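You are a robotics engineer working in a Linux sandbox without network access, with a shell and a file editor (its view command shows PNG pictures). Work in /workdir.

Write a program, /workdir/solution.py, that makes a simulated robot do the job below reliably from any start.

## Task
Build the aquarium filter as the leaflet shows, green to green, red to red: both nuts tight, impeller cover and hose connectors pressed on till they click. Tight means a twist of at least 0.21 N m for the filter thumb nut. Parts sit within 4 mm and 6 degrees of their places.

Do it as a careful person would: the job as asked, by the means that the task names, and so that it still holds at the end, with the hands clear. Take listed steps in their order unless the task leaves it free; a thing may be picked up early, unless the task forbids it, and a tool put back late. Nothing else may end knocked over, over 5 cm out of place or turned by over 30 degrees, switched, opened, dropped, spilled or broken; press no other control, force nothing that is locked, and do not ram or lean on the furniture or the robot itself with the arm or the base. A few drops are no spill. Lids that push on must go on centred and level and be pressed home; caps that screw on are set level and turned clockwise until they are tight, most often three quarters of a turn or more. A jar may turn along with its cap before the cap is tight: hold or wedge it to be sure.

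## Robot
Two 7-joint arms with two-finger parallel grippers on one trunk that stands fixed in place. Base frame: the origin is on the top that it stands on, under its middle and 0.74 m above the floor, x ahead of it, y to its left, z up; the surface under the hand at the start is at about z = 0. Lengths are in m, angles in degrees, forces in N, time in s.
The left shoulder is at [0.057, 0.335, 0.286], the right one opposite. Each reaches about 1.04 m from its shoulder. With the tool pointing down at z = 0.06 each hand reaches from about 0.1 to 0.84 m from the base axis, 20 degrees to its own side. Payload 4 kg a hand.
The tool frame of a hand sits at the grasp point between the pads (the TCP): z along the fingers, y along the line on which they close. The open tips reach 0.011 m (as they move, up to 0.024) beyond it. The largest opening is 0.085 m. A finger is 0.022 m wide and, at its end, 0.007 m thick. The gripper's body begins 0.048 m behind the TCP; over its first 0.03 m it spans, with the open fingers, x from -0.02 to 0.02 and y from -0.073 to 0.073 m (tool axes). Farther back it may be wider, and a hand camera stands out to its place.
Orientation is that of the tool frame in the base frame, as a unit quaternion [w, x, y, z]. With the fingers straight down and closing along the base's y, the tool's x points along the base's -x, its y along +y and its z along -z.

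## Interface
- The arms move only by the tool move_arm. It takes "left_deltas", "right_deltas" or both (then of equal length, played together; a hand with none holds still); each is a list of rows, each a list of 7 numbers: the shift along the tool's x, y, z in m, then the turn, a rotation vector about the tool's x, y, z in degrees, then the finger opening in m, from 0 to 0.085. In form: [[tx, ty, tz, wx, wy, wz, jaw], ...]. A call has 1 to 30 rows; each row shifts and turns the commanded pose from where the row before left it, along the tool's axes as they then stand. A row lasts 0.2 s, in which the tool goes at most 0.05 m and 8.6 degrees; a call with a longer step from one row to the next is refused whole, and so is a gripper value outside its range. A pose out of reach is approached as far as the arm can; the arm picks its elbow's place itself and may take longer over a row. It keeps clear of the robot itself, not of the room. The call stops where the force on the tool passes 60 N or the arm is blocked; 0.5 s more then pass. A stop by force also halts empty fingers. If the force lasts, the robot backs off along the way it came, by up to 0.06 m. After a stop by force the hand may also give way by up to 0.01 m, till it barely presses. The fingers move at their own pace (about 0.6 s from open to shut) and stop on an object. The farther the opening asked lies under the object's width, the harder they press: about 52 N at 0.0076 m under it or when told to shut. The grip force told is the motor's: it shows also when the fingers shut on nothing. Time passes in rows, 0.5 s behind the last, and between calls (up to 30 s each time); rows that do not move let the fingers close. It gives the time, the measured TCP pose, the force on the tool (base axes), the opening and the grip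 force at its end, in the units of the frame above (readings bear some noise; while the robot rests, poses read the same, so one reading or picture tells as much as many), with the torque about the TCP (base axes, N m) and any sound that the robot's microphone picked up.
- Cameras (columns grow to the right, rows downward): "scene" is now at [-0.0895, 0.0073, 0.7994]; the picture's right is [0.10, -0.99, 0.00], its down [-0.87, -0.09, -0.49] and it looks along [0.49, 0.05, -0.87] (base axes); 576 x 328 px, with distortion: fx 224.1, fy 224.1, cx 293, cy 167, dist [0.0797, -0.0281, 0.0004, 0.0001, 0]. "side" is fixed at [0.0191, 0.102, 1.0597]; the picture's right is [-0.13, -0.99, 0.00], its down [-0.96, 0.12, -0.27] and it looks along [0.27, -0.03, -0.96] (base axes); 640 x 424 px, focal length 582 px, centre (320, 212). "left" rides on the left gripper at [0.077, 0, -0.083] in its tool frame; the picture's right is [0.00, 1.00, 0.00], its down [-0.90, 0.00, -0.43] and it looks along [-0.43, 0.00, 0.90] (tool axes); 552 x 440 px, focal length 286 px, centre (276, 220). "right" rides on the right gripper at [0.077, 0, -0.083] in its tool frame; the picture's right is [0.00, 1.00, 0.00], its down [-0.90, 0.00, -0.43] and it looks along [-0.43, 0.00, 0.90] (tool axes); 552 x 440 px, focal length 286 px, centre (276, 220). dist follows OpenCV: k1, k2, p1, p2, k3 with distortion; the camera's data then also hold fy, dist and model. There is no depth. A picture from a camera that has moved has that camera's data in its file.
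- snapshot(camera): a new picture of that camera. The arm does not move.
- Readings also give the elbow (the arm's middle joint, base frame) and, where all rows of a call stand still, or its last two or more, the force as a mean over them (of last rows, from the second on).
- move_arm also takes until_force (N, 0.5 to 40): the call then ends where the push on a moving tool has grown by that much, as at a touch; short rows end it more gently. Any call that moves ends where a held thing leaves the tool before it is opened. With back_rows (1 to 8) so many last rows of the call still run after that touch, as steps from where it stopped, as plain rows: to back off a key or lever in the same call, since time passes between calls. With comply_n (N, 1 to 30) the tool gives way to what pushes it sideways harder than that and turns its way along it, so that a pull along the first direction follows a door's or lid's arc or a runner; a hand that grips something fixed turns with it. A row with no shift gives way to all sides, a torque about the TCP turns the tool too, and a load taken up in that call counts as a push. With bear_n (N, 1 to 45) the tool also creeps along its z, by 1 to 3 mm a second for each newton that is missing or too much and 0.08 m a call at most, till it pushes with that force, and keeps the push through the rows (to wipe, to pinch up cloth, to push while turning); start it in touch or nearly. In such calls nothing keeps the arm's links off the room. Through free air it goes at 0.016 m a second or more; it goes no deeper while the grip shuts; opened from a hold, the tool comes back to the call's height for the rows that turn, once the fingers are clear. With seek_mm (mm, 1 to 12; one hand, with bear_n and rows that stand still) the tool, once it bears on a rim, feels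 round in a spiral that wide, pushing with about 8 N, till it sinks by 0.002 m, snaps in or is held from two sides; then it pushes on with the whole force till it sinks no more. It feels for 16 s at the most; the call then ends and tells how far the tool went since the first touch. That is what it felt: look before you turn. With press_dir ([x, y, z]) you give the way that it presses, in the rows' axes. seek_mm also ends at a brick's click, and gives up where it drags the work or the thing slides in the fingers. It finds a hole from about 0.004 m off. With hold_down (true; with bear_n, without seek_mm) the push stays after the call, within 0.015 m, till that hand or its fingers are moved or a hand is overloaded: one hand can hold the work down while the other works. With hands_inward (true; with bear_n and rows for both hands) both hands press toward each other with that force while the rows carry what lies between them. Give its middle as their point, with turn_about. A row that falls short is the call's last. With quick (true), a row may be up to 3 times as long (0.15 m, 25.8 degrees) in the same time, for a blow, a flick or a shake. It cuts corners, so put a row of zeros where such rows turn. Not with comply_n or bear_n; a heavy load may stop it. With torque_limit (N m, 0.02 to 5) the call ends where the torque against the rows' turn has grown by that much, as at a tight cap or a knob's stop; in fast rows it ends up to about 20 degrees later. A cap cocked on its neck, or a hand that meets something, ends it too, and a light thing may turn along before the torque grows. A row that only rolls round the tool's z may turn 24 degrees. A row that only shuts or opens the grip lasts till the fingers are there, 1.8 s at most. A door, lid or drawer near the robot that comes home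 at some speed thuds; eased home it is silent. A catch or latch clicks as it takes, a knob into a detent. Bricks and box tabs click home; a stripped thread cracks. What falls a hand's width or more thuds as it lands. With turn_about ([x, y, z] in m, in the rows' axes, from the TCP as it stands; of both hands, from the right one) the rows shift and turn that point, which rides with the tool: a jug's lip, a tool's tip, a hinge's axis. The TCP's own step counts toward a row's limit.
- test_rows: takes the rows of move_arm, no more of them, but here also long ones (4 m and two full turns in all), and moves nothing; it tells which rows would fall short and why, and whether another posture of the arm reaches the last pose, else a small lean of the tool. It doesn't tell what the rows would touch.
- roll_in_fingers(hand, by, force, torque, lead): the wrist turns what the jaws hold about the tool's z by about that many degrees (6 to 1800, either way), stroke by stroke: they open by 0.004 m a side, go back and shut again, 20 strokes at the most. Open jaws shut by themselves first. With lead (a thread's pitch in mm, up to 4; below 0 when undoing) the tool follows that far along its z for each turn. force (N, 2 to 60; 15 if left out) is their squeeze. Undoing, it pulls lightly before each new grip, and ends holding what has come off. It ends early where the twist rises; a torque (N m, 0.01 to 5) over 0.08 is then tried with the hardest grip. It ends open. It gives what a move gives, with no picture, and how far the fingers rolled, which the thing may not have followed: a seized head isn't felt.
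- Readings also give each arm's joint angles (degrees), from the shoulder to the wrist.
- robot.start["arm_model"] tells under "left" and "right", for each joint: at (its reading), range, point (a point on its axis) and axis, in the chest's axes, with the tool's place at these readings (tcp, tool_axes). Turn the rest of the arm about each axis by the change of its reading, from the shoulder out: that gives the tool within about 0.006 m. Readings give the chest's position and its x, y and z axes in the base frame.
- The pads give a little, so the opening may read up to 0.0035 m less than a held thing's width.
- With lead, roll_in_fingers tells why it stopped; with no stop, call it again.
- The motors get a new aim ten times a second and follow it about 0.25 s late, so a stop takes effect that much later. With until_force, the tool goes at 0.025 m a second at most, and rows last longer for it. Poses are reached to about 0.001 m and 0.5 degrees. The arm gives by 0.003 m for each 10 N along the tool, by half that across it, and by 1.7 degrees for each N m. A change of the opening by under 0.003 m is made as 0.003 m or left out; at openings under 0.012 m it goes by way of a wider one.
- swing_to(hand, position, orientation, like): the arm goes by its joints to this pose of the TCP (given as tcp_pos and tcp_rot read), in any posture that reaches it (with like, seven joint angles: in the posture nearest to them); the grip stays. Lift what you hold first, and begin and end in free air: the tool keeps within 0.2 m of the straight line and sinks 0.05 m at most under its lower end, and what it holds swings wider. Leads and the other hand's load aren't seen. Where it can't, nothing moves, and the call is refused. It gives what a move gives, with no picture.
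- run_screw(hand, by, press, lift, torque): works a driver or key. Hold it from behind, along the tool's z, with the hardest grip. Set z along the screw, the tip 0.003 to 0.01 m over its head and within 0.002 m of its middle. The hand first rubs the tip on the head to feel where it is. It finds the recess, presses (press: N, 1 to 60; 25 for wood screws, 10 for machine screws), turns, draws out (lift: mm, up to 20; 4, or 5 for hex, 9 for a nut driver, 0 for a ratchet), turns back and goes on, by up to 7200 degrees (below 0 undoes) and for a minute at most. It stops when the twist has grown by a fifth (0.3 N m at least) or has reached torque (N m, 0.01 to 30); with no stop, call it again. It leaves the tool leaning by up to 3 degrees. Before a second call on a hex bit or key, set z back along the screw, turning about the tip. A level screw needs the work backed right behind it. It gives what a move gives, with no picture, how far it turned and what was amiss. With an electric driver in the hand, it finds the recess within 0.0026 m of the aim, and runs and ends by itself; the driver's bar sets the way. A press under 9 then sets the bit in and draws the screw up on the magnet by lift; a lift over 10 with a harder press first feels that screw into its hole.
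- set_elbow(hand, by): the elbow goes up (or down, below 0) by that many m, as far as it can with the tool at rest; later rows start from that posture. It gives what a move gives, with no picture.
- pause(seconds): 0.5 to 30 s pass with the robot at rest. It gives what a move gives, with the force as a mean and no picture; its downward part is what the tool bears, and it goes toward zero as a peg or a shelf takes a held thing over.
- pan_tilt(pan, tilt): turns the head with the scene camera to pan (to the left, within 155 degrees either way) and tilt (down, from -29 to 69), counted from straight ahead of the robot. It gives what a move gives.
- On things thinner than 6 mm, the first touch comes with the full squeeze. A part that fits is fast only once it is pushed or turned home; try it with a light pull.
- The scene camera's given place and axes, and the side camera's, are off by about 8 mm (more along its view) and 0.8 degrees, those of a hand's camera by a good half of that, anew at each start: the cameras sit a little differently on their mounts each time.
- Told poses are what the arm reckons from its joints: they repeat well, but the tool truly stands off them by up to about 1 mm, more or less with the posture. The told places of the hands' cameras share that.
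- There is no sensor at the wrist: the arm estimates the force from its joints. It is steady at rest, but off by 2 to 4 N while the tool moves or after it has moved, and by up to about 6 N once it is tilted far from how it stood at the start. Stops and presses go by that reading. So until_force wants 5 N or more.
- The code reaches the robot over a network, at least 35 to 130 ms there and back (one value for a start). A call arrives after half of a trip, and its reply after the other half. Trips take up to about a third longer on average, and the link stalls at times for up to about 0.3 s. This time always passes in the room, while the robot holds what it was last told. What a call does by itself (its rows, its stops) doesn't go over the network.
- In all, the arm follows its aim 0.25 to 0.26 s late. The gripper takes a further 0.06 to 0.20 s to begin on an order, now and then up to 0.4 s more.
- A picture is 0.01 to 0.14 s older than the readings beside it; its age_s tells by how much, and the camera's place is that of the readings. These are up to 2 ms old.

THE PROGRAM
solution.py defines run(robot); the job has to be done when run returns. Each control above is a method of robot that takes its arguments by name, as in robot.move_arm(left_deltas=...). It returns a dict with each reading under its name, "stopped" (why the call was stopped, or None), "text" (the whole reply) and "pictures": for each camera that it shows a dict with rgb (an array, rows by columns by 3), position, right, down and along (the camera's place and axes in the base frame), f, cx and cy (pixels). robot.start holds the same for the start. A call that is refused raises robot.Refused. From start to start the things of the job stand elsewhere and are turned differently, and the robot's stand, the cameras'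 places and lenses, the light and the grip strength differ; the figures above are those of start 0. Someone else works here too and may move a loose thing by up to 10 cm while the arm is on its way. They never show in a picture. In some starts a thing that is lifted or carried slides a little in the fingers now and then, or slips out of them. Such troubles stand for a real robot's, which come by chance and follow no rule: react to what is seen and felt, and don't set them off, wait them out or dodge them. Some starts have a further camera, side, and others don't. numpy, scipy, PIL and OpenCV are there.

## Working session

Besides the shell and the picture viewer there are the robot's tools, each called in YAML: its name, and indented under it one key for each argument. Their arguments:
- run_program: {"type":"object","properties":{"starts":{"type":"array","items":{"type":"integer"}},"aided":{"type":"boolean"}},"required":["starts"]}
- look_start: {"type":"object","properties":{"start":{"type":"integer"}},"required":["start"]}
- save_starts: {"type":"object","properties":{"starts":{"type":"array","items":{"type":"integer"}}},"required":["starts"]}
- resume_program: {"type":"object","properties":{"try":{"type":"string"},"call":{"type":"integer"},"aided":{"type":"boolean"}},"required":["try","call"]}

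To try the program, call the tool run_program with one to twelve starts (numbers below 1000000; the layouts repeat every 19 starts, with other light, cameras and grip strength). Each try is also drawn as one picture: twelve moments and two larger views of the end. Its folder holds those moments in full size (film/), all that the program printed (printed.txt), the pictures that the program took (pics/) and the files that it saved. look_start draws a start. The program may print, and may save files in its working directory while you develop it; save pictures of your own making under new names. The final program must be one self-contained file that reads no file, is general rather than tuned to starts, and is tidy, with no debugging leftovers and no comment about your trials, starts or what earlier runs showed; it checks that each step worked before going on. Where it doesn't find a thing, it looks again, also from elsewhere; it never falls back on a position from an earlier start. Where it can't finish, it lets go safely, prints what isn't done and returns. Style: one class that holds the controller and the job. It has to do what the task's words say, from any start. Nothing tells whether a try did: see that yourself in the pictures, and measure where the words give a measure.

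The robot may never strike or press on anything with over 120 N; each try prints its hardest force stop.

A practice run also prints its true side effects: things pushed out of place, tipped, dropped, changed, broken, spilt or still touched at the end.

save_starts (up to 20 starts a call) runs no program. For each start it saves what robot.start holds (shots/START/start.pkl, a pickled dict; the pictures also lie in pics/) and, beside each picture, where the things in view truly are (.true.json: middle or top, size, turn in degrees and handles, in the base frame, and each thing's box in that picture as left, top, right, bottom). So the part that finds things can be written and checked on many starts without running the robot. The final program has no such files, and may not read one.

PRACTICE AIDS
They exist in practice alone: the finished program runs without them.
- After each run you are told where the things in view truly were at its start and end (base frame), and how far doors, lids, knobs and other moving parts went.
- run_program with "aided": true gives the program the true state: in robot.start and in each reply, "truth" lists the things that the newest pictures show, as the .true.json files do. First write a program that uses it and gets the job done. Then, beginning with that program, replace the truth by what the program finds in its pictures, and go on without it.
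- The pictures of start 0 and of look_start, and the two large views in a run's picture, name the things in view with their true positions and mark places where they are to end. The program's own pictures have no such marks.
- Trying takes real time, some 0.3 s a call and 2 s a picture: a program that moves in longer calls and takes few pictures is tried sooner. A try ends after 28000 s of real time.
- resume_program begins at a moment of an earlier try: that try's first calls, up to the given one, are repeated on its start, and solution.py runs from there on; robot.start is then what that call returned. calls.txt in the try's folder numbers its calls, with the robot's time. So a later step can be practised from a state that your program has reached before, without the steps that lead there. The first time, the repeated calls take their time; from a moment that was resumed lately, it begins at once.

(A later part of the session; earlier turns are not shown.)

```bash
cd /workdir && cat src/g_builder.py src/h_seeing.py
```

```text
# ---------------------------------------------------------------- the robot and its job

class FilterBuilder:
    """Drives the two arms and builds the filter. A setback raises RuntimeError, and the step is tried again."""

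    def __init__(self, robot):
        self.robot, self.reading = robot, robot.start
        self.chains = {hand: arm_chain(robot.start['arm_model'][hand], robot.start['chest position']) for hand in HANDS}
        self.aims = {hand: self.tool(hand) for hand in HANDS}
        self.jaw = {hand: OPEN for hand in HANDS}
        self.cameras = {}
        self.hand, self.load, self.clicked = 'right', None, False
        self.parts = [Record(name=name, sort=sort, frame=None, lost=True)
                      for name, sort in KINDS.items() for _ in range(2 if name in ('grid', 'nut') else 1)]
        self.filter = self.parts[0]
        self.clutter = np.zeros((0, 4))
        self.spots = np.zeros((0, 2))
        self.bodies = {hand: self.body(hand) for hand in HANDS}
        self.tried = []

    # ------------------------------------------------------------ controller

    @staticmethod
    def expect(condition, trouble):
        if not condition:
            raise RuntimeError(trouble)

    def call(self, control, **arguments):
        self.reading = getattr(self.robot, control)(**arguments)
        self.clicked |= any(word in str(self.reading.get('heard')) for word in ('snap', 'click'))
        return self.reading['stopped']

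    def tool(self, hand=None):
        hand = hand or self.hand
        w, x, y, z = self.reading[hand + '_tcp_rot']
        return pose(*self.reading[hand + '_tcp_pos'], Rotation.from_quat([x, y, z, w]).as_matrix())

    def joints(self, hand):
        return np.array(self.reading[hand + '_joint angles'])

    def felt(self, name):
        return self.reading[f'{self.hand}_{name}']

    @property
    def aim(self):
        """The commanded pose of the working hand, which the rows of its next call start from."""
        return self.aims[self.hand]

    def follow(self, goal):
        shift, turned = gap_between(goal, self.tool())
        self.aims[self.hand] = goal if shift < 0.0025 and turned < 1.2 else self.tool()

    def glide(self, goal, pace=0.035, **options):
        """Moves the tool straight to the goal, by the pace (m) a row at most; tells why it stopped short, if it did."""
        start = self.aim
        twist = twist_of(inverse(start) @ goal)
        count = max(1, math.ceil(max(np.linalg.norm(twist[:3]) / pace, np.linalg.norm(twist[3:]) / 0.12) - 1e-6))
        rows = np.array([[*(twist[:3] @ nudge(twist * k / count)[:3, :3] / count), *np.degrees(twist[3:] / count),
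                          self.jaw[self.hand]] for k in range(count)])
        for first in range(0, count, 30):
            stopped = self.call('move_arm', **{self.hand + '_deltas': rows[first:first + 30].tolist()}, **options)
            if 'left the tool' in str(stopped) and self.grasps():
                self.aims[self.hand] = self.tool()
                return self.glide(goal, pace, **options)
            if stopped:
                got = (inverse(start) @ self.tool())[:3, 3]
                goal = start @ nudge(twist * (got @ twist[:3]) / (twist[:3] @ twist[:3] + 1e-12))
                break
        self.follow(goal)
        return stopped

    def move(self, goal, pace=0.035):
        stopped = self.glide(goal, pace)
        self.expect(not stopped, stopped)
        self.expect(gap_between(goal, self.tool())[0] < 0.006, 'the hand fell short')

    def feel(self, goal, pace, force):
        """Moves till the push has grown by the force; tells whether it met something."""
        stopped = self.glide(goal, pace, until_force=force)
        self.expect('left the tool' not in str(stopped), stopped)
        return bool(stopped)

    def bear(self, force, **options):
        """Pushes straight down with a force for a while."""
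        self.call('move_arm', **{self.hand + '_deltas': [[0] * 6 + [self.jaw[self.hand]]] * 5}, bear_n=force,
                  press_dir=(-Z @ self.aim[:3, :3]).tolist(), **options)
        self.aims[self.hand] = self.tool()

    def ease(self):
        """Takes back a push that the arm still keeps up."""
        self.glide(raised(self.aim, max(0.0, self.felt('wrist_force')[2] - 2) * 0.0003))

    def set_jaw(self, gap):
        self.jaw[self.hand] = float(np.clip(gap, 0, OPEN))
        self.glide(self.aim)

    def grasps(self):
        return self.felt('finger_force') > 1.5 and self.felt('finger_gap') > 0.002

    def swing(self, goal, joints):
        x, y, z, w = Rotation.from_matrix(goal[:3, :3]).as_quat().tolist()
        stopped = self.call('swing_to', hand=self.hand, position=goal[:3, 3].tolist(), orientation=[w, x, y, z],
                            like=joints.tolist())
        self.follow(goal)
        self.expect(not stopped, stopped)

    # ------------------------------------------------------------ keeping clear

    def frame_balls(self):
        """Balls that fill the mast and the arms' pedestals."""
        mast = turn(Z, self.reading['head pan, tilt'][0])
        return np.concatenate([
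            beads([(0, 0, 0), (0, 0, 0.07)], 0.047), beads(carry(mast, [(-0.11, 0, 0.1), (0.055, 0, 0.1)]), 0.028),
            beads(carry(mast, [(0, 0, 0.1), (-0.12, 0, 0.8)]), 0.025),
            *[beads([chain.points[0] * (1, 1, 0), chain.points[1]], 0.052) for chain in self.chains.values()]])

    def body(self, hand):
        """Balls that fill the robot's frame and the other arm where it is parked."""
        other = self.chains[OTHER[hand]]
        joints, room = postures(other, [PARKING[OTHER[hand]]])
        tool, places = forward(other, joints[0, room[0].argmax()])
        return np.r_[self.frame_balls(), beads([*places[1::2], tool[:3, 3]], 0.06)]

    def standing(self, but=None):
        """The parts whose places are known, save the one in the hand."""
        return [part for part in self.parts if not part.lost and part is not but and not (self.load and part is self.load.part)]

    def things(self, but=None):
        """Balls that stand for all that is on the table."""
        skins = [np.pad(carry(part.frame, part.sort.skin), ((0, 0), (0, 1))) for part in self.standing(but)]
        return np.concatenate([self.clutter, *skins])

    def stances(self, hand, goals, rise):
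        """For each goal and posture, the joint angles so far over it and how awkward it is to go down from there."""
        joints, room = postures(self.chains[hand], [raised(goal, height) for goal in goals for height in (0, rise)])
        links = forward(self.chains[hand], joints)[1][..., 3:6:2, :]
        forearm = np.linspace(links[..., 0, :], links[..., 1, :], 5)
        body = self.bodies[hand][np.linalg.norm(self.bodies[hand][:, :2] - self.chains[hand].points[0, :2], axis=1) > 0.02]
        apart = (cdist(forearm.reshape(-1, 3), body[:, :3]) - body[:, 3]).min(1).reshape(forearm.shape[:-1]).min(0)
        cost = (np.where(room > 3, np.maximum(25 - room, 0) / 10, np.inf) + np.abs(ELBOW_SWINGS) / 60
                + np.abs(joints[..., [0, 2, 6]]).sum(-1) / 400 + np.maximum(0.11 - apart, 0) * 60)
        return joints[1::2], cost.reshape(len(goals), 2, -1).max(1)

    def easiest(self, hand, goals, gap, but=None):
        """Cost and number of the tool pose that is easiest to go down to with this opening."""
        numbers = [k for k, goal in enumerate(goals) if points_down(goal)]
        best = (np.inf, None)
        if numbers:
            costs = self.stances(hand, [goals[k] for k in numbers], 0.16)[1].min(1)
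            whole, balls = gripper(gap, True), np.r_[self.things(but), self.bodies[hand] + (0, 0, 0, BODY_MARGIN)]
            for cost, k in sorted(zip(costs, numbers)):
                if cost + 1 < best[0] and lowest(whole, goals[k]) > 0:
                    room = clearance(whole, [raised(goals[k], height) for height in (0, 0.02, 0.05, 0.1, 0.17)], balls).min()
                    if room > 0.0007:
                        best = min(best, (cost + 0.02 / min(room, 0.02), k))
        return best

    def travel(self, hand, goal):
        """Gets the other arm out of the way and brings the hand straight over the goal."""
        self.park(OTHER[hand])
        self.hand = hand
        self.cross(goal)

    def park(self, hand):
        if gap_between(self.tool(hand), PARKING[hand])[0] > 0.02:
            self.hand = hand
            self.cross(PARKING[hand])

    def routes(self, goal):
        """Swings to a pose over the goal that clear all on the table, the lowest and easiest first."""
        chain, balls = self.chains[self.hand], self.things()
        balls = balls[balls[:, 2] > 0.05]
        forms = [(gripper(self.jaw[self.hand], True), LEVEL)]
        if self.load and self.load.hand == self.hand:
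            forms.append((self.load.part.sort.form, self.load.hold))
        for height in TRAVEL_HEIGHT + np.arange(8) * 0.04:
            start = at_height(self.aim, max(height, self.aim[2, 3]))
            end = at_height(goal, max(height, goal[2, 3]))
            first = postures(chain, [start])[0][0]
            first = first[np.abs(first - self.joints(self.hand)).sum(1).argmin()]
            (lasts,), (cost,) = self.stances(self.hand, [goal], end[2, 3] - goal[2, 3])
            cost = cost + np.abs(lasts - first).sum(1) / 600
            for k in np.argsort(cost)[:min(3, np.isfinite(cost).sum())]:
                path = forward(chain, np.linspace(first, lasts[k], 24))[0]
                if min(clearance(form, path @ hold, balls).min() for form, hold in forms) > 0.03:
                    yield start, end, lasts[k]

    def cross(self, goal):
        """Goes up and across, and ends straight over the goal."""
        for start, end, joints in self.routes(goal):
            if start[2, 3] > self.aim[2, 3] + 0.002:
                stopped = self.glide(start)
                self.expect(not stopped, stopped)
            try:
                return self.swing(end, joints)
            except self.robot.Refused:
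                continue
        raise RuntimeError(f'the {self.hand} hand finds no way')

    # ------------------------------------------------------------ seeing

    def snap(self):
        """A picture from the working hand's camera at rest."""
        self.call('pause', seconds=0.5)
        picture = self.robot.snapshot(camera=self.hand)['pictures'][self.hand]
        axes = Rotation.from_matrix(np.transpose([picture['right'], picture['down'], picture['along']])).as_matrix()
        arms = [beads(forward(self.chains[hand], self.joints(hand))[1][1:6], 0.05) for hand in HANDS]
        return Record(hand=self.hand, image=picture['rgb'].astype(np.float32), told=pose(*picture['position'], axes),
                      focal=picture['f'], centre=np.array([picture['cx'], picture['cy']]) - 0.5, tool=self.tool(),
                      gap=self.felt('finger_gap'), body=np.concatenate([self.frame_balls(), *arms]))

    def calibrate(self, views):
        """Finds how a camera sits on its hand from the open fingers, which stand still in all its pictures."""
        told = np.mean([(inverse(view.tool) @ view.told)[:3, 3] for view in views], 0)
        blend = Record(image=np.mean([view.image for view in views], 0), frame=MOUNT, focal=views[0].focal,
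                       centre=views[0].centre, hiders=[])
        freedom = MOUNT_DOUBT @ adjoint(MOUNT).T
        rough = [fit(PADS, pose(*MOUNT[:3, 2] * along), [blend], freedom, 40) for along in np.arange(-0.021, 0.022, 0.007)]
        pads = max((fit(PADS, found.frame, [blend], 0.4 * freedom, 8) for found in rough), key=lambda found: found.score)
        return Record(told=pose(*told, MOUNT[:3, :3]), true=inverse(pads.frame) @ MOUNT, score=pads.score,
                      balance=table_balance([view.image for view in views]))

    def develop(self, view):
        """Gives a picture its true pose and its colours."""
        camera = self.cameras[view.hand]
        view.tool = view.told @ inverse(camera.told)
        view.frame = view.tool @ camera.true
        view.colours = colours_in(view.image * camera.balance)
        view.hiders = [(gripper(view.gap), view.tool)]
        if self.load and self.load.hand == view.hand:
            self.load.part.frame = view.tool @ self.load.hold
        return view

    def look(self):
        return self.develop(self.snap())

    def sight(self, view, part):
        """The view with all other parts as things that may hide this one."""
        others = [(other.sort.form, other.frame) for other in self.parts if other is not part and not other.lost]
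        return [Record(**{**vars(view), 'hiders': view.hiders + others})]

    def overview(self, view):
        """Prepares a view for a search by taking the robot and its load out of it."""
        if self.load and self.load.hand == view.hand:
            view.hiders.append((self.load.part.sort.form, view.tool @ self.load.hold))
        for form, frame in view.hiders:
            view.colours[grown(silhouette(view, form, frame), 3)] = 0
        blank_out(view, view.body)
        return view

    def tour(self, hand, goals, enough=None):
        """Pictures from those of the tool poses that the hand can get to."""
        views = []
        for goal in goals:
            if len(views) != enough and np.isfinite(self.stances(hand, [goal], 0)[1].min()):
                try:
                    self.travel(hand, goal)
                except RuntimeError:
                    continue
                views.append(self.snap())
        return views

    def survey(self):
        """Looks over the whole table with both hands."""
        views = []
        for hand, side in (('right', -1), ('left', 1)):
            taken = self.tour(hand, [pose(x, side * y, SURVEY_HEIGHT) @ turn(Z, side * yaw) @ DOWN for x, y, yaw in SURVEY])
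            self.expect(len(taken) > 3, f'the {hand} hand cannot look round')
            if hand not in self.cameras:
                self.cameras[hand] = self.calibrate(taken)
            views += [self.overview(self.develop(view)) for view in taken]
        self.take_stock(views)
        self.clutter = leftovers(views)
        if not len(self.spots):
            feet = [chain.points[0] for chain in self.chains.values()] + [part.frame[:3, 3] for part in self.standing()]
            table = cv2.convexHull(np.float32(feet)[:, :2].copy())
            places = itertools.product(np.arange(0.1, 0.6, 0.03), np.arange(-0.8, 0.8, 0.03))
            self.spots = np.array([place for place in places if cv2.pointPolygonTest(table, place, False) > 0])

    def take_stock(self, views):
        """Checks the parts that the views show well, and hunts for those that are missing."""
        for part in self.standing():
            if views_on(part.sort, part.frame, views)[1] > 0.8:
                sights = [self.sight(view, part)[0] for view in views]
                part.lost = not match(part.sort, part.frame, sights, play(part.sort, part.frame, 0.002, 0.001), 6).there
        for part in self.standing():
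            wipe(views, part.sort, part.frame)
        for part in self.parts:
            if part.lost:
                places = [] if part.frame is None else [part.frame]
                if part.name == 'grid':
                    places += [other.frame @ slot for other in self.standing() if other.name == 'stand' for slot in STAND_SLOTS]
                found = hunt(part.sort, views, places)
                if found:
                    part.frame, part.lost = found.frame, False
                    wipe(views, part.sort, part.frame)

    def find(self, part):
        """Looks for a lost part from all sides of where it last was, and then over the whole table."""
        if part.lost and part.frame is not None:
            goals = [pose(*part.frame[:2, 3], 0.32) @ turn(Z, yaw) @ pose(-back) @ DOWN
                     for back in (0.04, 0.14, -0.06) for yaw in (0, 180, 90, 270)]
            views = []
            for hand in (self.hand, OTHER[self.hand]):
                views += [self.overview(self.develop(view)) for view in self.tour(hand, goals, 4 - len(views))]
            if views:
                self.take_stock(views)
        if part.lost:
            self.survey()
        self.expect(not part.lost, f'the {part.name} is not to be found')

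    def track(self, part, view, shift):
        """Refines the pose of a part that should stand where it was last seen."""
        found = match(part.sort, part.frame, self.sight(view, part), play(part.sort, part.frame, shift, 0.0006))
        part.lost = not found.there
        self.expect(found.there, f'the {part.name} is not where it was')
        part.frame = found.frame

    def check_load(self, view):
        """Finds how the part sits in the fingers, where it may have slid or swivelled."""
        load, sights = self.load, self.sight(view, self.load.part)
        self.expect(self.grasps(), f'the {load.part.name} is out of the fingers')
        found = in_fingers(load, sights, [0], [0])
        if found.score < max(0.55, load.score - 0.08):
            found = in_fingers(load, sights, (-0.006, 0, 0.006, 0.012), range(-32, 33, 8))
        load.sure = found.score > 0.42
        self.expect(load.sure, f'the {load.part.name} is askew in the fingers')
        load.part.frame, load.hold, load.score = found.frame, inverse(view.tool) @ found.frame, found.score
```

```bash
cd /workdir && cat src/i_job.py src/z_run.py
```

```text
    # ------------------------------------------------------------ choosing grips and places

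    def picks(self, part, frame, grips_to_try):
        """For each hand and grip, the easiest way to take a part that lies at this pose."""
        ways, frames = [], [frame @ twin for twin in part.sort.twins]
        for hand, grip in itertools.product(HANDS, grips_to_try):
            tools = [twin @ grip.frame for twin in frames]
            tools = [raised(tool, max(0, MM - lowest(gripper(grip.width), tool))) for tool in tools]
            for gap, squeezed in ((min(OPEN, grip.width + 0.018), 0), (min(OPEN, grip.width + 0.008), 4)):
                cost, k = self.easiest(hand, tools, gap, part)
                if k is not None:
                    cost += squeezed + grip.lean / 15 * grip.fits + 0.5 * (hand != self.hand)
                    cost += sum(way.hand == hand and way.grip is grip for way in self.tried)
                    ways.append(Record(cost=cost, part=part, hand=hand, grip=grip, gap=gap, twin=part.sort.twins[k],
                                       hold=inverse(tools[k]) @ frames[k], score=0, sure=True))
                    break
        return sorted(ways, key=lambda way: way.cost)

    def placing(self, way, frames):
        """Cost and number of the pose at which a held part is easiest to let go."""
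        tools = [frame @ inverse(way.hold) for frame in frames]
        return self.easiest(way.hand, tools, min(OPEN, way.grip.width + 0.007), way.part)

    def seating(self, way, seat):
        """Cost of putting a part in with this hold, and its seat turned the easiest way."""
        seats = [seat @ twin for twin in way.part.sort.upright]
        cost, k = self.placing(way, [self.filter.frame @ raised(turned, 0.002) for turned in seats])
        return (cost, seats[k]) if way.grip.fits and k is not None else (np.inf, None)

    def direct_way(self, part, frame, seat):
        """The easiest way to take a part so that it can go straight into the filter, if there is one."""
        ways = self.picks(part, frame, [grip for grip in part.sort.grips if grip.fits])
        costs = [way.cost + self.seating(way, seat)[0] for way in ways]
        return ways[np.argmin(costs)] if np.isfinite(costs).any() else None

    def free_spots(self, part):
        """Places on the table with room for the part, the roomiest and nearest first."""
        balls = np.r_[self.things(part), self.frame_balls()]
        room = (cdist(self.spots, balls[::3, :2]) - balls[::3, 3]).min(1) - part.sort.size
        worth = np.minimum(room, 0.08) - 0.1 * np.linalg.norm(self.spots - part.frame[:2, 3], axis=1)
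        chosen = []
        for k in np.argsort(-worth):
            if room[k] > 0.01 and all(np.linalg.norm(self.spots[k] - spot) > 0.05 for spot in chosen):
                chosen.append(self.spots[k])
        return chosen[:25]

    def stopover(self, ways, seat):
        """One of the ways, and a pose on the table from which the part can go in, or else can be stood up."""
        part = ways[0].part

        def laid(way, rest):
            return [rest @ twin for twin in part.sort.twins if points_down(rest @ twin @ inverse(way.hold))][:1]

        def leads_on(frame):
            if frame[2, 2] > 0.9:
                return self.direct_way(part, frame, seat)
            return any(way.cost < 4 and laid(way, LEVEL) for way in self.picks(part, frame, part.sort.grips))

        spots = self.free_spots(part)
        for rest in part.sort.rests:
            lies = [(way, lie) for way in ways for lie in laid(way, rest)][:4]
            for spot, (way, lie) in itertools.product(spots, lies):
                frames = [pose(*spot) @ turn(Z, yaw) @ lie for yaw in ALL_ROUND]
                for _ in range(1 if rest[2, 2] > 0.9 else 6):
                    cost, k = self.placing(way, [raised(frame, 0.003) for frame in frames])
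                    if cost > 5:
                        break
                    if leads_on(frames[k]):
                        return way, frames[k]
                    del frames[k]
        raise RuntimeError(f'there is no place to set the {part.name} down')

    # ------------------------------------------------------------ taking and leaving

    def grasp(self, way):
        part, grip = way.part, way.grip
        part.frame = part.frame @ way.twin
        self.tried.append(way)

        def goal(height):
            return raised(part.frame @ inverse(way.hold), height)

        self.jaw[way.hand] = way.gap
        self.travel(way.hand, goal(0))
        for height, shift in ((0.07, 0.003), (0.025, 0.0012)):
            self.move(goal(height))
            self.track(part, self.look(), shift)
        self.move(goal(0.022))
        met = self.feel(goal(0), 0.004, 8)
        part.lost = met and gap_between(self.tool(), goal(0))[0] > 0.003
        self.expect(not part.lost, f'the fingers met something over the {part.name}')
        self.set_jaw(grip.width - grip.squeeze)
        self.load = way
        self.expect(self.grasps(), f'the fingers missed the {part.name}')

    def pick(self, way):
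        self.grasp(way)
        self.move(raised(self.aim, 0.03), 0.01)
        self.check_load(self.look())

    def let_go(self):
        """Opens the fingers just clear of the part and draws them up off it."""
        load, self.load = self.load, None
        load.part.frame = self.tool() @ load.hold
        self.set_jaw(max(self.felt('finger_gap'), load.grip.width) + 0.007)
        self.move(raised(self.aim, 0.03), 0.01)
        self.jaw[self.hand] = OPEN
        self.move(raised(self.aim, 0.03))

    def set_down(self, frame):
        part = self.load.part
        self.travel(self.load.hand, frame @ inverse(self.load.hold))
        self.move(raised(frame, 0.03) @ inverse(self.load.hold))
        self.check_load(self.look())
        self.move(raised(frame, 0.005) @ inverse(self.load.hold), 0.01)
        self.feel(raised(self.aim, -0.009), MM, 6)
        self.let_go()
        part.frame = frame

    def unload(self):
        """Lowers whatever the hand holds, however it holds it, onto a free place of the table."""
        part = self.load.part
        self.travel(self.load.hand, self.aims[self.load.hand])
        for spot in self.free_spots(part):
            goals = [pose(*spot, 0.03) @ turn(Z, yaw) @ DOWN for yaw in ALL_ROUND]
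            k = self.easiest(self.hand, goals, OPEN, part)[1]
            if k is not None:
                self.travel(self.hand, goals[k])
                self.move(at_height(goals[k], 0.15))
                self.glide(at_height(goals[k], 0.022), 0.003, until_force=6)
                self.let_go()
                part.lost = True
                return
        raise RuntimeError(f'there is no place to set the {part.name} down')

    # ------------------------------------------------------------ putting in

    def over(self, seat, height):
        """Tool pose that holds the part at a height over its seat."""
        return self.filter.frame @ raised(seat, height) @ inverse(self.load.hold)

    def height_over(self, seat):
        return (inverse(self.filter.frame @ seat) @ self.tool() @ self.load.hold)[2, 3]

    def line_up(self, seat):
        """Brings the part close over its seat, going by pictures that show both."""
        entry = self.load.part.sort.entry
        self.travel(self.load.hand, self.over(seat, 0))
        for height in (0.035, 0.009, 0.009, 0.009, 0.009):
            self.move(self.over(seat, entry + height))
            view = self.look()
            self.check_load(view)
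            self.track(self.filter, view, 0.002 if height > 0.01 else 0.001)
            shift, turned = gap_between(self.aim, self.over(seat, entry + height))
            if height < 0.01 and shift < 0.0015 and turned < 1.2:
                return self.move(self.over(seat, entry + 0.005))
        raise RuntimeError(f'the {self.load.part.name} does not keep still')

    def lower(self, seat, height, pace, force):
        """Lowers the part to a height over its seat, or till it meets something; tells whether it did."""
        return self.feel(raised(self.aim, height - self.height_over(seat)), pace, force)

    def enter(self, seat):
        """Gets the part past the mouth of its seat, feeling for the way in if it catches on the rim."""
        entry = self.load.part.sort.entry
        self.lower(seat, entry - 0.007, MM, 6)
        if self.height_over(seat) > entry - 0.004:
            self.bear(8, seek_mm=2.5)
            self.ease()
        self.expect(self.height_over(seat) < entry - 0.004, f'the {self.load.part.name} catches on the rim')

    def slide_in(self, seat):
        """Lowers a loose part to its seat; one that sticks near the end drops the rest when it is let go."""
        if not self.lower(seat, 0.005, 0.003, 9):
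            self.lower(seat, 0.002 if self.load.part.name == 'impeller' else -0.002, 0.0008, 6)
        self.expect(self.height_over(seat) < 0.3 * self.load.part.sort.entry, f'the {self.load.part.name} sticks')

    def press_home(self, seat):
        self.lower(seat, 0, MM, 6)
        for force in (14, 28, 45):
            if not self.clicked:
                self.bear(force)
        if not self.clicked:
            self.glide(raised(self.aim, -0.003), 0.0005)
        self.ease()
        self.expect(self.clicked, f'the {self.load.part.name} does not click')

    def screw_tight(self, seat):
        self.set_jaw(self.load.grip.width + 0.008)
        centred = self.filter.frame @ raised(seat, self.height_over(seat)) @ self.load.grip.frame
        self.move(centred)
        self.load.hold = inverse(self.load.grip.frame)
        for _ in range(5):
            stopped = self.call('roll_in_fingers', hand=self.hand, by=1800, force=15, torque=TIGHT, lead=PITCH)
            self.aims[self.hand], self.jaw[self.hand] = self.tool(), self.felt('finger_gap')
            if stopped:
                break

    def confirm(self, part, seat):
        """Looks whether the part sits in its place; if so it counts as part of the filter from now on."""
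        view = self.look()
        part.frame = self.filter.frame @ seat
        self.track(self.filter, view, 0.002)
        starts = [self.filter.frame @ raised(seat, height) for height in np.arange(0, part.sort.entry + 0.008, 0.008)]
        for count in (1, len(starts)):
            found = best_of(match(part.sort, start, self.sight(view, part), play(part.sort, start, 0.0015, 0.003))
                            for start in starts[:count])
            if found and found.score > 0.55:
                break
        part.lost = found is None
        self.expect(found, f'the {part.name} is not in its place')
        part.frame = found.frame
        sits = inverse(self.filter.frame) @ found.frame
        off = sits[:3, 3] - seat[:3, 3]
        self.expect(np.abs(off).max() < 0.003 and angle(sits[:3, 2], Z) < 5, f'the {part.name} is not home')
        self.parts = [other for other in self.parts if other is not part]
        measured = pose(*sits[:2, 3], seat[2, 3]) @ turn(Z, heading(sits[:3, 0]))
        self.filter.sort = with_part(self.filter.sort, part.sort, measured)

    # ------------------------------------------------------------ the job

    def cramp(self, frame):
        """How awkward it is to get a hand straight down to the seats of the round parts, with the case at this pose."""
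        costs = []
        for name, x, z in LEAFLET:
            sort = KINDS[name]
            if sort.round:
                goals = [frame @ pose(x * MM, 0, z * MM) @ twin @ sort.grips[0].frame for twin in sort.upright]
                costs.append(min(self.easiest(hand, goals, OPEN / 2, self.filter)[0] for hand in HANDS))
        return max(costs)

    def make_room(self):
        """Slides the empty case a little way if some of its seats are out of the hands' reach."""
        self.find(self.filter)
        here, things = self.filter.frame, np.r_[self.things(self.filter), self.frame_balls()]
        if self.cramp(here) > 6:
            frames = [turn(Z, way) @ pose(0.04) @ turn(Z, -way) @ here @ turn(Z, yaw) for way in ALL_ROUND for yaw in (0, -12, 12)]
            frames = [frame for frame, room in zip(frames, clearance(CASE, frames, things)) if room > 0.008]
            ways = self.picks(self.filter, here, self.filter.sort.grips)
            for frame, way in itertools.product(sorted(frames, key=self.cramp)[:5], ways):
                if self.placing(way, [frame])[0] < 6:
                    self.grasp(way)
                    self.move(at_height(frame @ inverse(way.hold), self.aim[2, 3]), 0.002)
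                    self.let_go()
                    return self.track(self.filter, self.look(), 0.003)

    def fetch(self, part, seat):
        """Gets the part into a hand so that it can go in, by way of the table if need be; gives its turned seat."""
        for _ in range(5):
            self.find(self.filter)
            if self.load:
                turned = self.seating(self.load, seat)[1]
                if turned is not None:
                    return turned
                self.set_down(self.stopover([self.load], seat)[1])
            self.find(part)
            way = self.direct_way(part, part.frame, seat)
            if way:
                self.pick(way)
                continue
            ways = self.picks(part, part.frame, part.sort.grips)
            self.expect(ways, f'no hand can take the {part.name}')
            way, frame = self.stopover(ways, seat)
            self.pick(way)
            self.set_down(frame)
        raise RuntimeError(f'the {part.name} cannot be taken so that it goes in')

    def install(self, part, seat):
        seat = self.fetch(part, seat)
        self.line_up(seat)
        self.clicked = False
        self.enter(seat)
        finish = {'nut': self.screw_tight, 'cover': self.press_home, 'red connector': self.press_home,
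                  'green connector': self.press_home}.get(part.name, self.slide_in)
        finish(seat)
        self.let_go()
        self.confirm(part, seat)

    def recover(self):
        """After a setback, rises clear and sorts out what is still in the hand."""
        self.call('pause', seconds=1.0)
        self.aims[self.hand] = self.tool()
        if self.load and self.load.hand == self.hand and not self.grasps():
            self.load.part.frame, self.load.part.lost = self.tool() @ self.load.hold, True
            self.load = None
        if self.aim[2, 3] < 0.2 and self.glide(raised(self.aim, 0.05), 0.004, until_force=15) and self.load:
            self.let_go()
        if not self.load:
            self.set_jaw(OPEN)
        elif not self.load.sure:
            self.unload()

    def fit_next(self, name, seat):
        spare = [part for part in self.parts if part.name == name]
        self.install(self.load.part if self.load else min(spare, key=lambda part: part.lost), seat)

    def persist(self, step, *arguments):
        """Tries a step till it has worked."""
        setback, self.tried = None, []
        for _ in range(TRIES):
            try:
                if setback:
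                    self.recover()
                return step(*arguments)
            except (RuntimeError, self.robot.Refused) as trouble:
                setback = trouble
                self.note(trouble)
        raise RuntimeError(setback)

    def note(self, trouble):
        pass

    def build(self):
        todo = list(LEAFLET)
        try:
            for self.hand in HANDS:
                self.move(at_height(self.aim, SURVEY_HEIGHT))
            self.survey()
            self.persist(self.make_room)
            while todo:
                name, x, z = todo[0]
                self.persist(self.fit_next, name, pose(x * MM, 0, z * MM))
                todo.pop(0)
        except (RuntimeError, self.robot.Refused) as trouble:
            print(f'Stopped: {trouble}. Not fitted: {", ".join(name for name, _, _ in todo)}.')
        self.finish()

    def finish(self):
        """Sets down what is still held and takes the hand away."""
        try:
            if self.load:
                self.recover()
            if self.load:
                self.unload()
            self.move(raised(self.aim, 0.08))
        except (RuntimeError, self.robot.Refused) as trouble:
            print(f'The hand could not be cleared: {trouble}.')


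def run(robot):
    FilterBuilder(robot).build()
```

```bash
cd /workdir && cat src/f_parts.py src/e_arm.py src/b_models.py
```

```text
# ---------------------------------------------------------------- the parts and their places

def grips(width, tip, squeeze, leans, yaws=(0,), fits=True, base=LEVEL):
    """Ways to hold a part, each with the tool's pose in the part's frame.

    The fingers close on the width, by squeeze more than that, and reach down to the height tip over the base (all in
    mm). They lean about the line on which they close. With a grip that fits, the part can go into the filter.
    """
    made = []
    for yaw, lean in itertools.product(yaws, sorted({sign * lean for lean in leans for sign in (1, -1)})):
        corner = BITE * abs(math.cos(math.radians(lean))) + 11 * MM * abs(math.sin(math.radians(lean)))
        pinch = base @ turn(Z, yaw) @ pose(z=tip * MM + corner) @ turn(Y, lean)
        made.append(Record(frame=pinch @ pose(z=fingertip(width * MM) - BITE) @ DOWN, width=width * MM,
                           squeeze=squeeze * MM, lean=abs(lean), fits=fits))
    return made


def kind(form, colours, marks=(), tilts=(LEVEL,), yaws=(0,), holds=(), entry=0):
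    """A sort of part: how it looks, how it can lie, and how it is held.

    Marks are colours with the shapes that show them. Turned by the yaws it looks the same, and a plain box does so
    upside down too. Entry is how far (mm) over its seat it first meets the filter.
    """
    rim = np.concatenate([outline(solid, 0.002)[:, 0] for solid in form.solids])
    middle, upright = (rim.min(0) + rim.max(0)) / 2, [turn(Z, yaw) for yaw in yaws]
    overturned = [twin @ pose(z=2 * middle[2]) @ turn(Y, 180) for twin in upright if len(form.solids) == 1]
    rests = [pose(*-carry(tilt, middle)[:2], -carry(tilt, rim)[:, 2].min()) @ tilt for tilt in tilts]
    return Record(form=form, skin=skin(form), middle=middle, size=np.linalg.norm((rim - middle), axis=1).max(),
                  colours=colours, marks=[(shown, skin(mark)) for shown, mark in ((colours, form), *marks)], rests=rests,
                  upright=upright, twins=upright + overturned, round=len(yaws) > 6, grips=holds, entry=entry * MM)


def with_part(sort, part, seat):
    """The filter's kind once a part sits in it."""
    added = [Record(**{**vars(solid), 'frame': seat @ solid.frame}) for solid in part.form.solids]
    return kind(shape(*sort.form.solids, *added, step=3), sort.colours)


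def medium(form, colours, thickness, squeeze):
    return kind(form, colours, tilts=(LEVEL, turn(Y, 90), turn(X, 90)), yaws=(0, 180), entry=90,
                holds=grips(78.7, 70, squeeze, (0, 15, 30, 45)) + grips(78.7, 60, squeeze, (60, 90), fits=False)
                + grips(thickness, 65, min(squeeze, 10), (0, 30, 45, 60, 90), [90], False))


def connector(colours):
    by_barbs, by_socket = grips(15, 26, 6, [0]), grips(23.6, 1.5, 4, (20, 40, 50, 60, 80, 100, 120), fits=False)
    by_ends = grips(48, -6, 4, (0, 15), (90, 270), False, pose(z=24 * MM) @ turn(Y, 90))
    return kind(CONNECTOR, colours, tilts=(LEVEL, turn(Y, 101)), yaws=ALL_ROUND, holds=by_barbs + by_socket + by_ends, entry=11)


ALL_ROUND = range(0, 360, 30)
TUMBLING = (20, 35, 45, 55, 75, 90, 105, 120, 135)
KINDS = {
    'case': kind(CASE, PALE | DARK | ORANGE | BLUE | RED | GREEN,
                 holds=[grip for y in (-43, 43) for grip in grips(4, 52, 4, (0, 20), (0, 180), False, pose(-25 * MM, y * MM))]),
    'lid': kind(LID, DARK | RED | GREEN, [(RED, shape(drum((36, 38), 16, 58))), (GREEN, shape(drum((36, 38), 16, -58)))],
                (LEVEL, turn(X, 90), turn(X, -90)), holds=grips(43, 38, 7, (0, 15, 30, 45), (90, 270)), entry=50),
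    'carbon cartridge': medium(CARBON, ORANGE, 30.4, 3),
    'blue foam': medium(FOAM, BLUE, 38.8, 20),
    'black foam': medium(FOAM, DARK, 38.8, 20),
    'stand': kind(STAND, TEAL | PALE | DARK, [(TEAL, shape(block((5, 65), 48, (0, 5))))]),
    'grid': kind(GRID, PALE | DARK, tilts=[turn(Y, 90)], yaws=(0, 180), holds=grips(80, 70, 3, (0, 15, 30, 45)), entry=64),
    'cover': kind(COVER, PALE, tilts=[turn(Y, tilt) for tilt in (0, 90, 138, 180)], yaws=ALL_ROUND, entry=15,
                  holds=grips(16, 21.5, 6, [0]) + grips(44, 1.5, 4, TUMBLING, fits=False)),
    'nut': kind(NUT, PALE, tilts=[turn(Y, tilt) for tilt in (0, 90, 180)], yaws=ALL_ROUND, entry=14,
                holds=grips(27, 4, 4, [0]) + grips(27, 1.5, 4, TUMBLING, fits=False)),
    'impeller': kind(IMPELLER, YELLOW | DARK, [(YELLOW, shape(drum((28, 43), 12)))], 
                     [turn(Y, tilt) for tilt in (0, 76, 180)], range(0, 360, 60),
                     grips(26, 36, 2.5, [0]) + grips(28, 20, 5, TUMBLING, fits=False)
                     + grips(14, 1.5, 4, (75, 90, 105), fits=False), entry=36),
    'red connector': connector(RED),
    'green connector': connector(GREEN),
}
STAND_SLOTS = (pose(-5 * MM, 0, 5 * MM), pose(-50 * MM, 0, 5 * MM))
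LEAFLET = [('impeller', 71, 32.5), ('cover', 71, 60.5), ('grid', 1.4, 6), ('grid', -52.3, 6), ('carbon cartridge', 24, 6),
           ('blue foam', -25.4, 6), ('black foam', -79, 6), ('lid', 0, 70), ('nut', 110, 106), ('nut', -110, 106),
           ('red connector', 58, 106.7), ('green connector', -58, 106.7)]


def in_fingers(load, views, slides, swivels):
    """Fits a held part, starting from slides along the fingers and swivels between them; small changes are preferred."""
    sort, tool = load.part.sort, views[0].tool
    if sort.form is FOAM:
        half = np.where(np.abs(load.hold[1, :3]) > 0.7, views[0].gap / 2, FOAM.halves[0]) / MM
        sort = Record(**{**vars(sort), 'form': shape(block(*half, pose(*sort.middle)), step=3)})
    pinch, fits = pose(z=fingertip(load.grip.width) - BITE), []
    before = inverse(pinch) @ load.hold
    for slide, swivel in itertools.product(slides, swivels):
        start = pose(z=slide) @ turn(Y, swivel) @ before
        freedom = np.diag([0.002, 0.0002, 0.002, *np.radians([0.3, 2.5, 0.5])]) @ adjoint(inverse(start)).T
        found = fit(sort.form, tool @ pinch @ start, views, freedom, 14)
        shift, turned = gap_between(tool @ pinch, found.frame @ inverse(before))
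        found.fill = fill(sort, found.frame, views)
        found.worth = found.score + (found.fill - halo(sort, found.frame, views)) / 3 - 3 * shift - turned / 250
        fits.append(found)
    return max(fits, key=lambda found: found.worth)


def in_seat(sort, seat, views):
    """Fits a part at all heights at which it can stick over its seat; the seat itself is preferred."""
    fits = []
    for height in np.arange(0, sort.entry + 0.008, 0.005):
        start = raised(seat, height)
        fits.append(match(sort, start, views, play(sort, start, 0.0004 if sort.round else 0.001, 0.0012), 8))
        fits[-1].worth -= 0.1 * (fits[-1].frame[2, 3] > seat[2, 3] + 0.003)
    return best_of(fits)


def raised(frame, height):
    return pose(z=height) @ frame


def at_height(frame, height):
    return raised(frame, height - frame[2, 3])


def beads(points, radius):
    """Balls (x, y, z, radius) strung closely along a line through the points."""
    string = np.concatenate([np.linspace(a, b, 2 + int(np.linalg.norm(np.subtract(b, a)) / 0.02))
                             for a, b in itertools.pairwise(points)])
    return np.c_[string, np.full(len(string), radius)]


def clearance(form, frames, balls):
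    """How far the shape keeps from the balls, at each of its poses."""
    low, high = form.corners.min(0), form.corners.max(0)
    gaps = []
    for frame in frames:
        local = carry(inverse(frame), balls[:, :3])
        near = (np.maximum(low - local, local - high).max(1) - balls[:, 3]) < 0.04
        gaps.append((distance(form, local[near]) - balls[near, 3]).min(initial=0.04))
    return np.array(gaps)


def lowest(form, frame):
    return carry(frame, form.corners)[:, 2].min()


def points_down(tool):
    """Whether a tool pose reaches down steeply enough, with its fingers closing along a level line."""
    return tool[2, 2] < -0.42 and abs(tool[2, 1]) < 0.25


# ---------------------------------------------------------------- arm kinematics

def spins(axis, degrees):
    """Rotation matrices about one axis for an array of angles."""
    cross = np.cross(np.eye(3), axis)
    radians = np.radians(degrees)[..., None, None]
    return np.eye(3) + np.sin(radians) * cross + (1 - np.cos(radians)) * (cross @ cross)


def arm_chain(model, chest):
    """The told arm model, stretched out to zero joint angles."""
    back, axes, points = np.eye(4), [], []
    for axis, point, reading in zip(model['axis'], model['point'], model['at']):
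        axes.append(back[:3, :3] @ axis / np.linalg.norm(axis))
        points.append(carry(back, np.add(point, chest)))
        back = pose(*points[-1]) @ turn(axes[-1], -reading) @ pose(*-points[-1]) @ back
    tool = back @ pose(*np.add(model['tcp'], chest), np.transpose(model['tool_axes']))
    return Record(axes=np.array(axes), points=np.array(points), tool=tool, limits=np.array(model['range']))


def forward(chain, joints):
    """Tool poses and the places of the joints for an array of joint angles."""
    rotation = np.eye(3)
    places = [np.broadcast_to(chain.points[0], joints.shape[:-1] + (3,))]
    for k, link in enumerate(np.diff(np.r_[chain.points, [chain.tool[:3, 3]]], axis=0)):
        rotation = rotation @ spins(chain.axes[k], joints[..., k])
        places.append(places[-1] + rotation @ link)
    tools = np.zeros(joints.shape[:-1] + (4, 4))
    tools[..., :3, :3], tools[..., :3, 3], tools[..., 3, 3] = rotation @ chain.tool[:3, :3], places[-1], 1
    return tools, np.stack(places[:-1], -2)


def postures(chain, tools):
    """Joint angles for each tool pose, each swing of the elbow and both bends of the shoulder.

    Also gives how many degrees each posture keeps from the joints' limits (below zero: out of reach).
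    """
    tools = np.asarray(tools)[:, None]
    shoulder = np.r_[chain.points[0, :2], chain.points[1, 2]]
    upper, lower, hand = np.diff(np.r_[chain.points[1::2, 2], chain.tool[2, 3]])
    swing, bend = np.radians(ELBOW_SWINGS)[:, None], np.repeat((1, -1), len(ELBOW_SWINGS) // 2)
    aim = tools[..., :3, 3] + 0 * swing
    for _ in range(3):
        line = aim - hand * tools[..., :3, 2] - shoulder
        reach = np.linalg.norm(line, axis=-1, keepdims=True)
        unit = line / reach
        side = np.cross(unit, Z)
        side /= np.linalg.norm(side, axis=-1, keepdims=True) + 1e-9
        lean = np.clip((upper ** 2 + reach ** 2 - lower ** 2) / (2 * upper * reach), -1, 1)
        elbow = lean * unit + np.sqrt(1 - lean ** 2) * (np.cos(swing) * np.cross(side, unit) + np.sin(swing) * side)
        rotation, joints = np.eye(3), []
        for k, way, sign in ((0, elbow, bend), (2, line - upper * elbow, 1), (4, tools[..., :3, 2], 1)):
            way = (way[..., None, :] @ rotation)[..., 0, :]
            fall = np.cross(chain.axes[k + 1], Z)
            joints.append(np.degrees(np.arctan2(sign * (way @ np.cross(chain.axes[k], fall)), sign * (way @ fall))))
            joints.append(sign * np.degrees(np.arctan2(np.hypot(way[..., 0], way[..., 1]), way[..., 2])))
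            rotation = rotation @ spins(chain.axes[k], joints[-2]) @ spins(chain.axes[k + 1], joints[-1])
        way = (tools[..., None, :3, 0] @ rotation)[..., 0, :]
        joints.append(np.degrees(np.arctan2(way @ np.cross(chain.axes[6], chain.tool[:3, 0]), way @ chain.tool[:3, 0])))
        joints = np.stack(joints, -1)
        miss = tools[..., :3, 3] - forward(chain, joints)[0][..., :3, 3]
        aim = aim + miss
    room = np.minimum(joints - chain.limits[:, 0], chain.limits[:, 1] - joints)
    room[..., 3] = np.minimum(room[..., 3], joints[..., 3] - 20)
    return joints, np.where(np.linalg.norm(miss, axis=-1) < 0.01, room.min(-1), -1)


EDGE_CONTRAST = 8.0
EDGE_NOISE = 1.0
ELBOW_SWINGS = np.tile(np.arange(-60, 61, 10), 2)
LEVEL = np.eye(4)
DOWN = pose(rotation=np.diag([-1.0, 1.0, -1.0]))
HANDS = ('left', 'right')
OTHER = {'left': 'right', 'right': 'left'}
PARKING = {'left': pose(0.25, 0.7, 0.42) @ turn(Z, -120) @ DOWN, 'right': pose(0.25, -0.7, 0.42) @ turn(Z, 120) @ DOWN}
OPEN = 0.085
BITE = 0.008
MOUNT = pose(0.077, 0, -0.083) @ turn(Y, -25.48) @ turn(Z, 90)
MOUNT_DOUBT = np.diag([0.003, 0.003, 0.007, *np.radians([0.4] * 3)])
BODY_MARGIN = 0.01
TRAVEL_HEIGHT = 0.2
SURVEY_HEIGHT = 0.42
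SURVEY = [(0.25, 0.65, 180), (0.35, 0.7, -90), (0.3, 0.45, 0), (0.3, 0.38, 180), (0.55, 0.45, 180), (0.55, 0.12, 180),
          (0.25, 0.12, 180), (0.35, 0, 90), (0.25, 0.12, 0)]
PITCH = 2
TIGHT = 0.3
TRIES = 7
KNOWN, WOOD, DARK, PALE, RED, ORANGE, YELLOW, GREEN, TEAL, BLUE = 2 ** np.arange(10)
WOOD_COLOUR = np.array([205, 160, 95], np.float32)
CELL = 0.004
MAP_CORNER, MAP_SIZE = np.array([-0.16, -0.96]), (240, 480)


def fingertip(gap):
    """How far the fingertips reach beyond the TCP at an opening."""
    return math.sqrt(0.0575 ** 2 - (gap / 2 - 0.0057) ** 2) - 0.033


CASE = shape(block((-119, -100), 45, (0, 70)), block((100, 119), 45, (0, 70)),
             block(100, (-45, -41), (0, 70)), block(100, (41, 45), (0, 70)), block(100, 41, (0, 6), drawn=False),
             block((41, 100), 41, (6, 60)), drum((60, 68), 19.5, 71), ring(68, 16.5, 71),
             drum((70, 120), 3, -110), drum((70, 120), 3, 110),
             *[block((x - 1.5, x + 1.5), y, (6, 68)) for x in (-56.4, -48.2, -2.7, 5.5) for y in ((-41, -37.3), (37.3, 41))], step=3)
LID = shape(block(119, 45, (0, 36)), block(21.5, 6, (36, 55.5)), *[s for x in (-58, 58) for s in
            (drum((36, 47.5), 7.1, x), ring(36.7, 17.4, x), ring(47.5, 4.4, x))], ring(36, 4.1, -110), ring(36, 4.1, 110), step=3)
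FOAM = shape(block(18.9, 38.9, (0.3, 89.3)), step=3)
CARBON = shape(block(15.2, 39.3, (0, 90)), step=3)
GRID = shape(block(2, 40, (0, 90)), step=3)
STAND = shape(block(65, 48, (0, 5)), drum((5, 22), 10.4, 45), ring(22, 8, 45),
              *[block((x - 1.5, x + 1.5), 35, (5, 26)) for x in (-54.5, -45.5, -9.5, -0.5)], step=3)
COVER = shape(drum((0, 20.5), 22), drum((20.5, 33), 8), ring(33, 5.3))
NUT = shape(drum((0, 4), 8, drawn=False), drum((4, 17), 13.75), ring(17, 3.5), step=1.5)
IMPELLER = shape(drum((0, 28), 7), drum((28, 30), 14.5), drum((30, 43), 4.9),
                 *[block(14.3, 1, (30, 43), turn(Z, a)) for a in (0, 60, 120)], step=1.5)
CONNECTOR = shape(drum((0, 22), 11.8), drum((22, 24.5), (11.8, 9)), ring(0, 7.7), drum((24.5, 30), 6.7),
                  *[drum((z, z + 6), (7.6, 6.3)) for z in (30, 36, 42)], step=1.5)


PADS = lines(*[((x0, side * y0, z0), (x1, side * y1, z1)) for side in (-1, 1) for x0, y0, z0, x1, y1, z1 in (
    (-11, 43.05, -25, -11, 43.05, 4), (-5, 43.05, 10.9, 5, 43.05, 10.9), (11, 44.3, -25, 11, 44.3, 5),
    (11, 49.55, -25, 11, 49.55, -5), (11, 45, -26.9, 11, 49, -26.9))])


@functools.lru_cache
def gripper(gap, whole=False):
    """The fingers and their linkage at an opening; whole, also the camera and the wrist."""
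    tip, side = fingertip(gap) / MM, gap / 2 / MM
    boxes = [(11, (side, side + 7), (tip - 38, tip)), (8, (side + 7, side + 11), (tip - 40, tip - 9)),
             (19, (side + 2, side + 17), (tip - 60, tip - 39)), (14, (side, side + 30), (tip - 60, tip - 46)),
             (20, (min(side, 10), 73), (-100, tip - 58))]
    solids = [block(x, sorted(way * np.array(y)), z, drawn=False) for x, y, z in boxes for way in (-1, 1)]
    solids += [block(32, 42, (-140, -64), drawn=False)]
    if whole:
        solids += [block((30, 97), 18, (-108, -66), drawn=False), block((30, 84), 47, (-168, -125), drawn=False),
                   drum((-350, -120), 49, drawn=False)]
    return shape(*solids)
```

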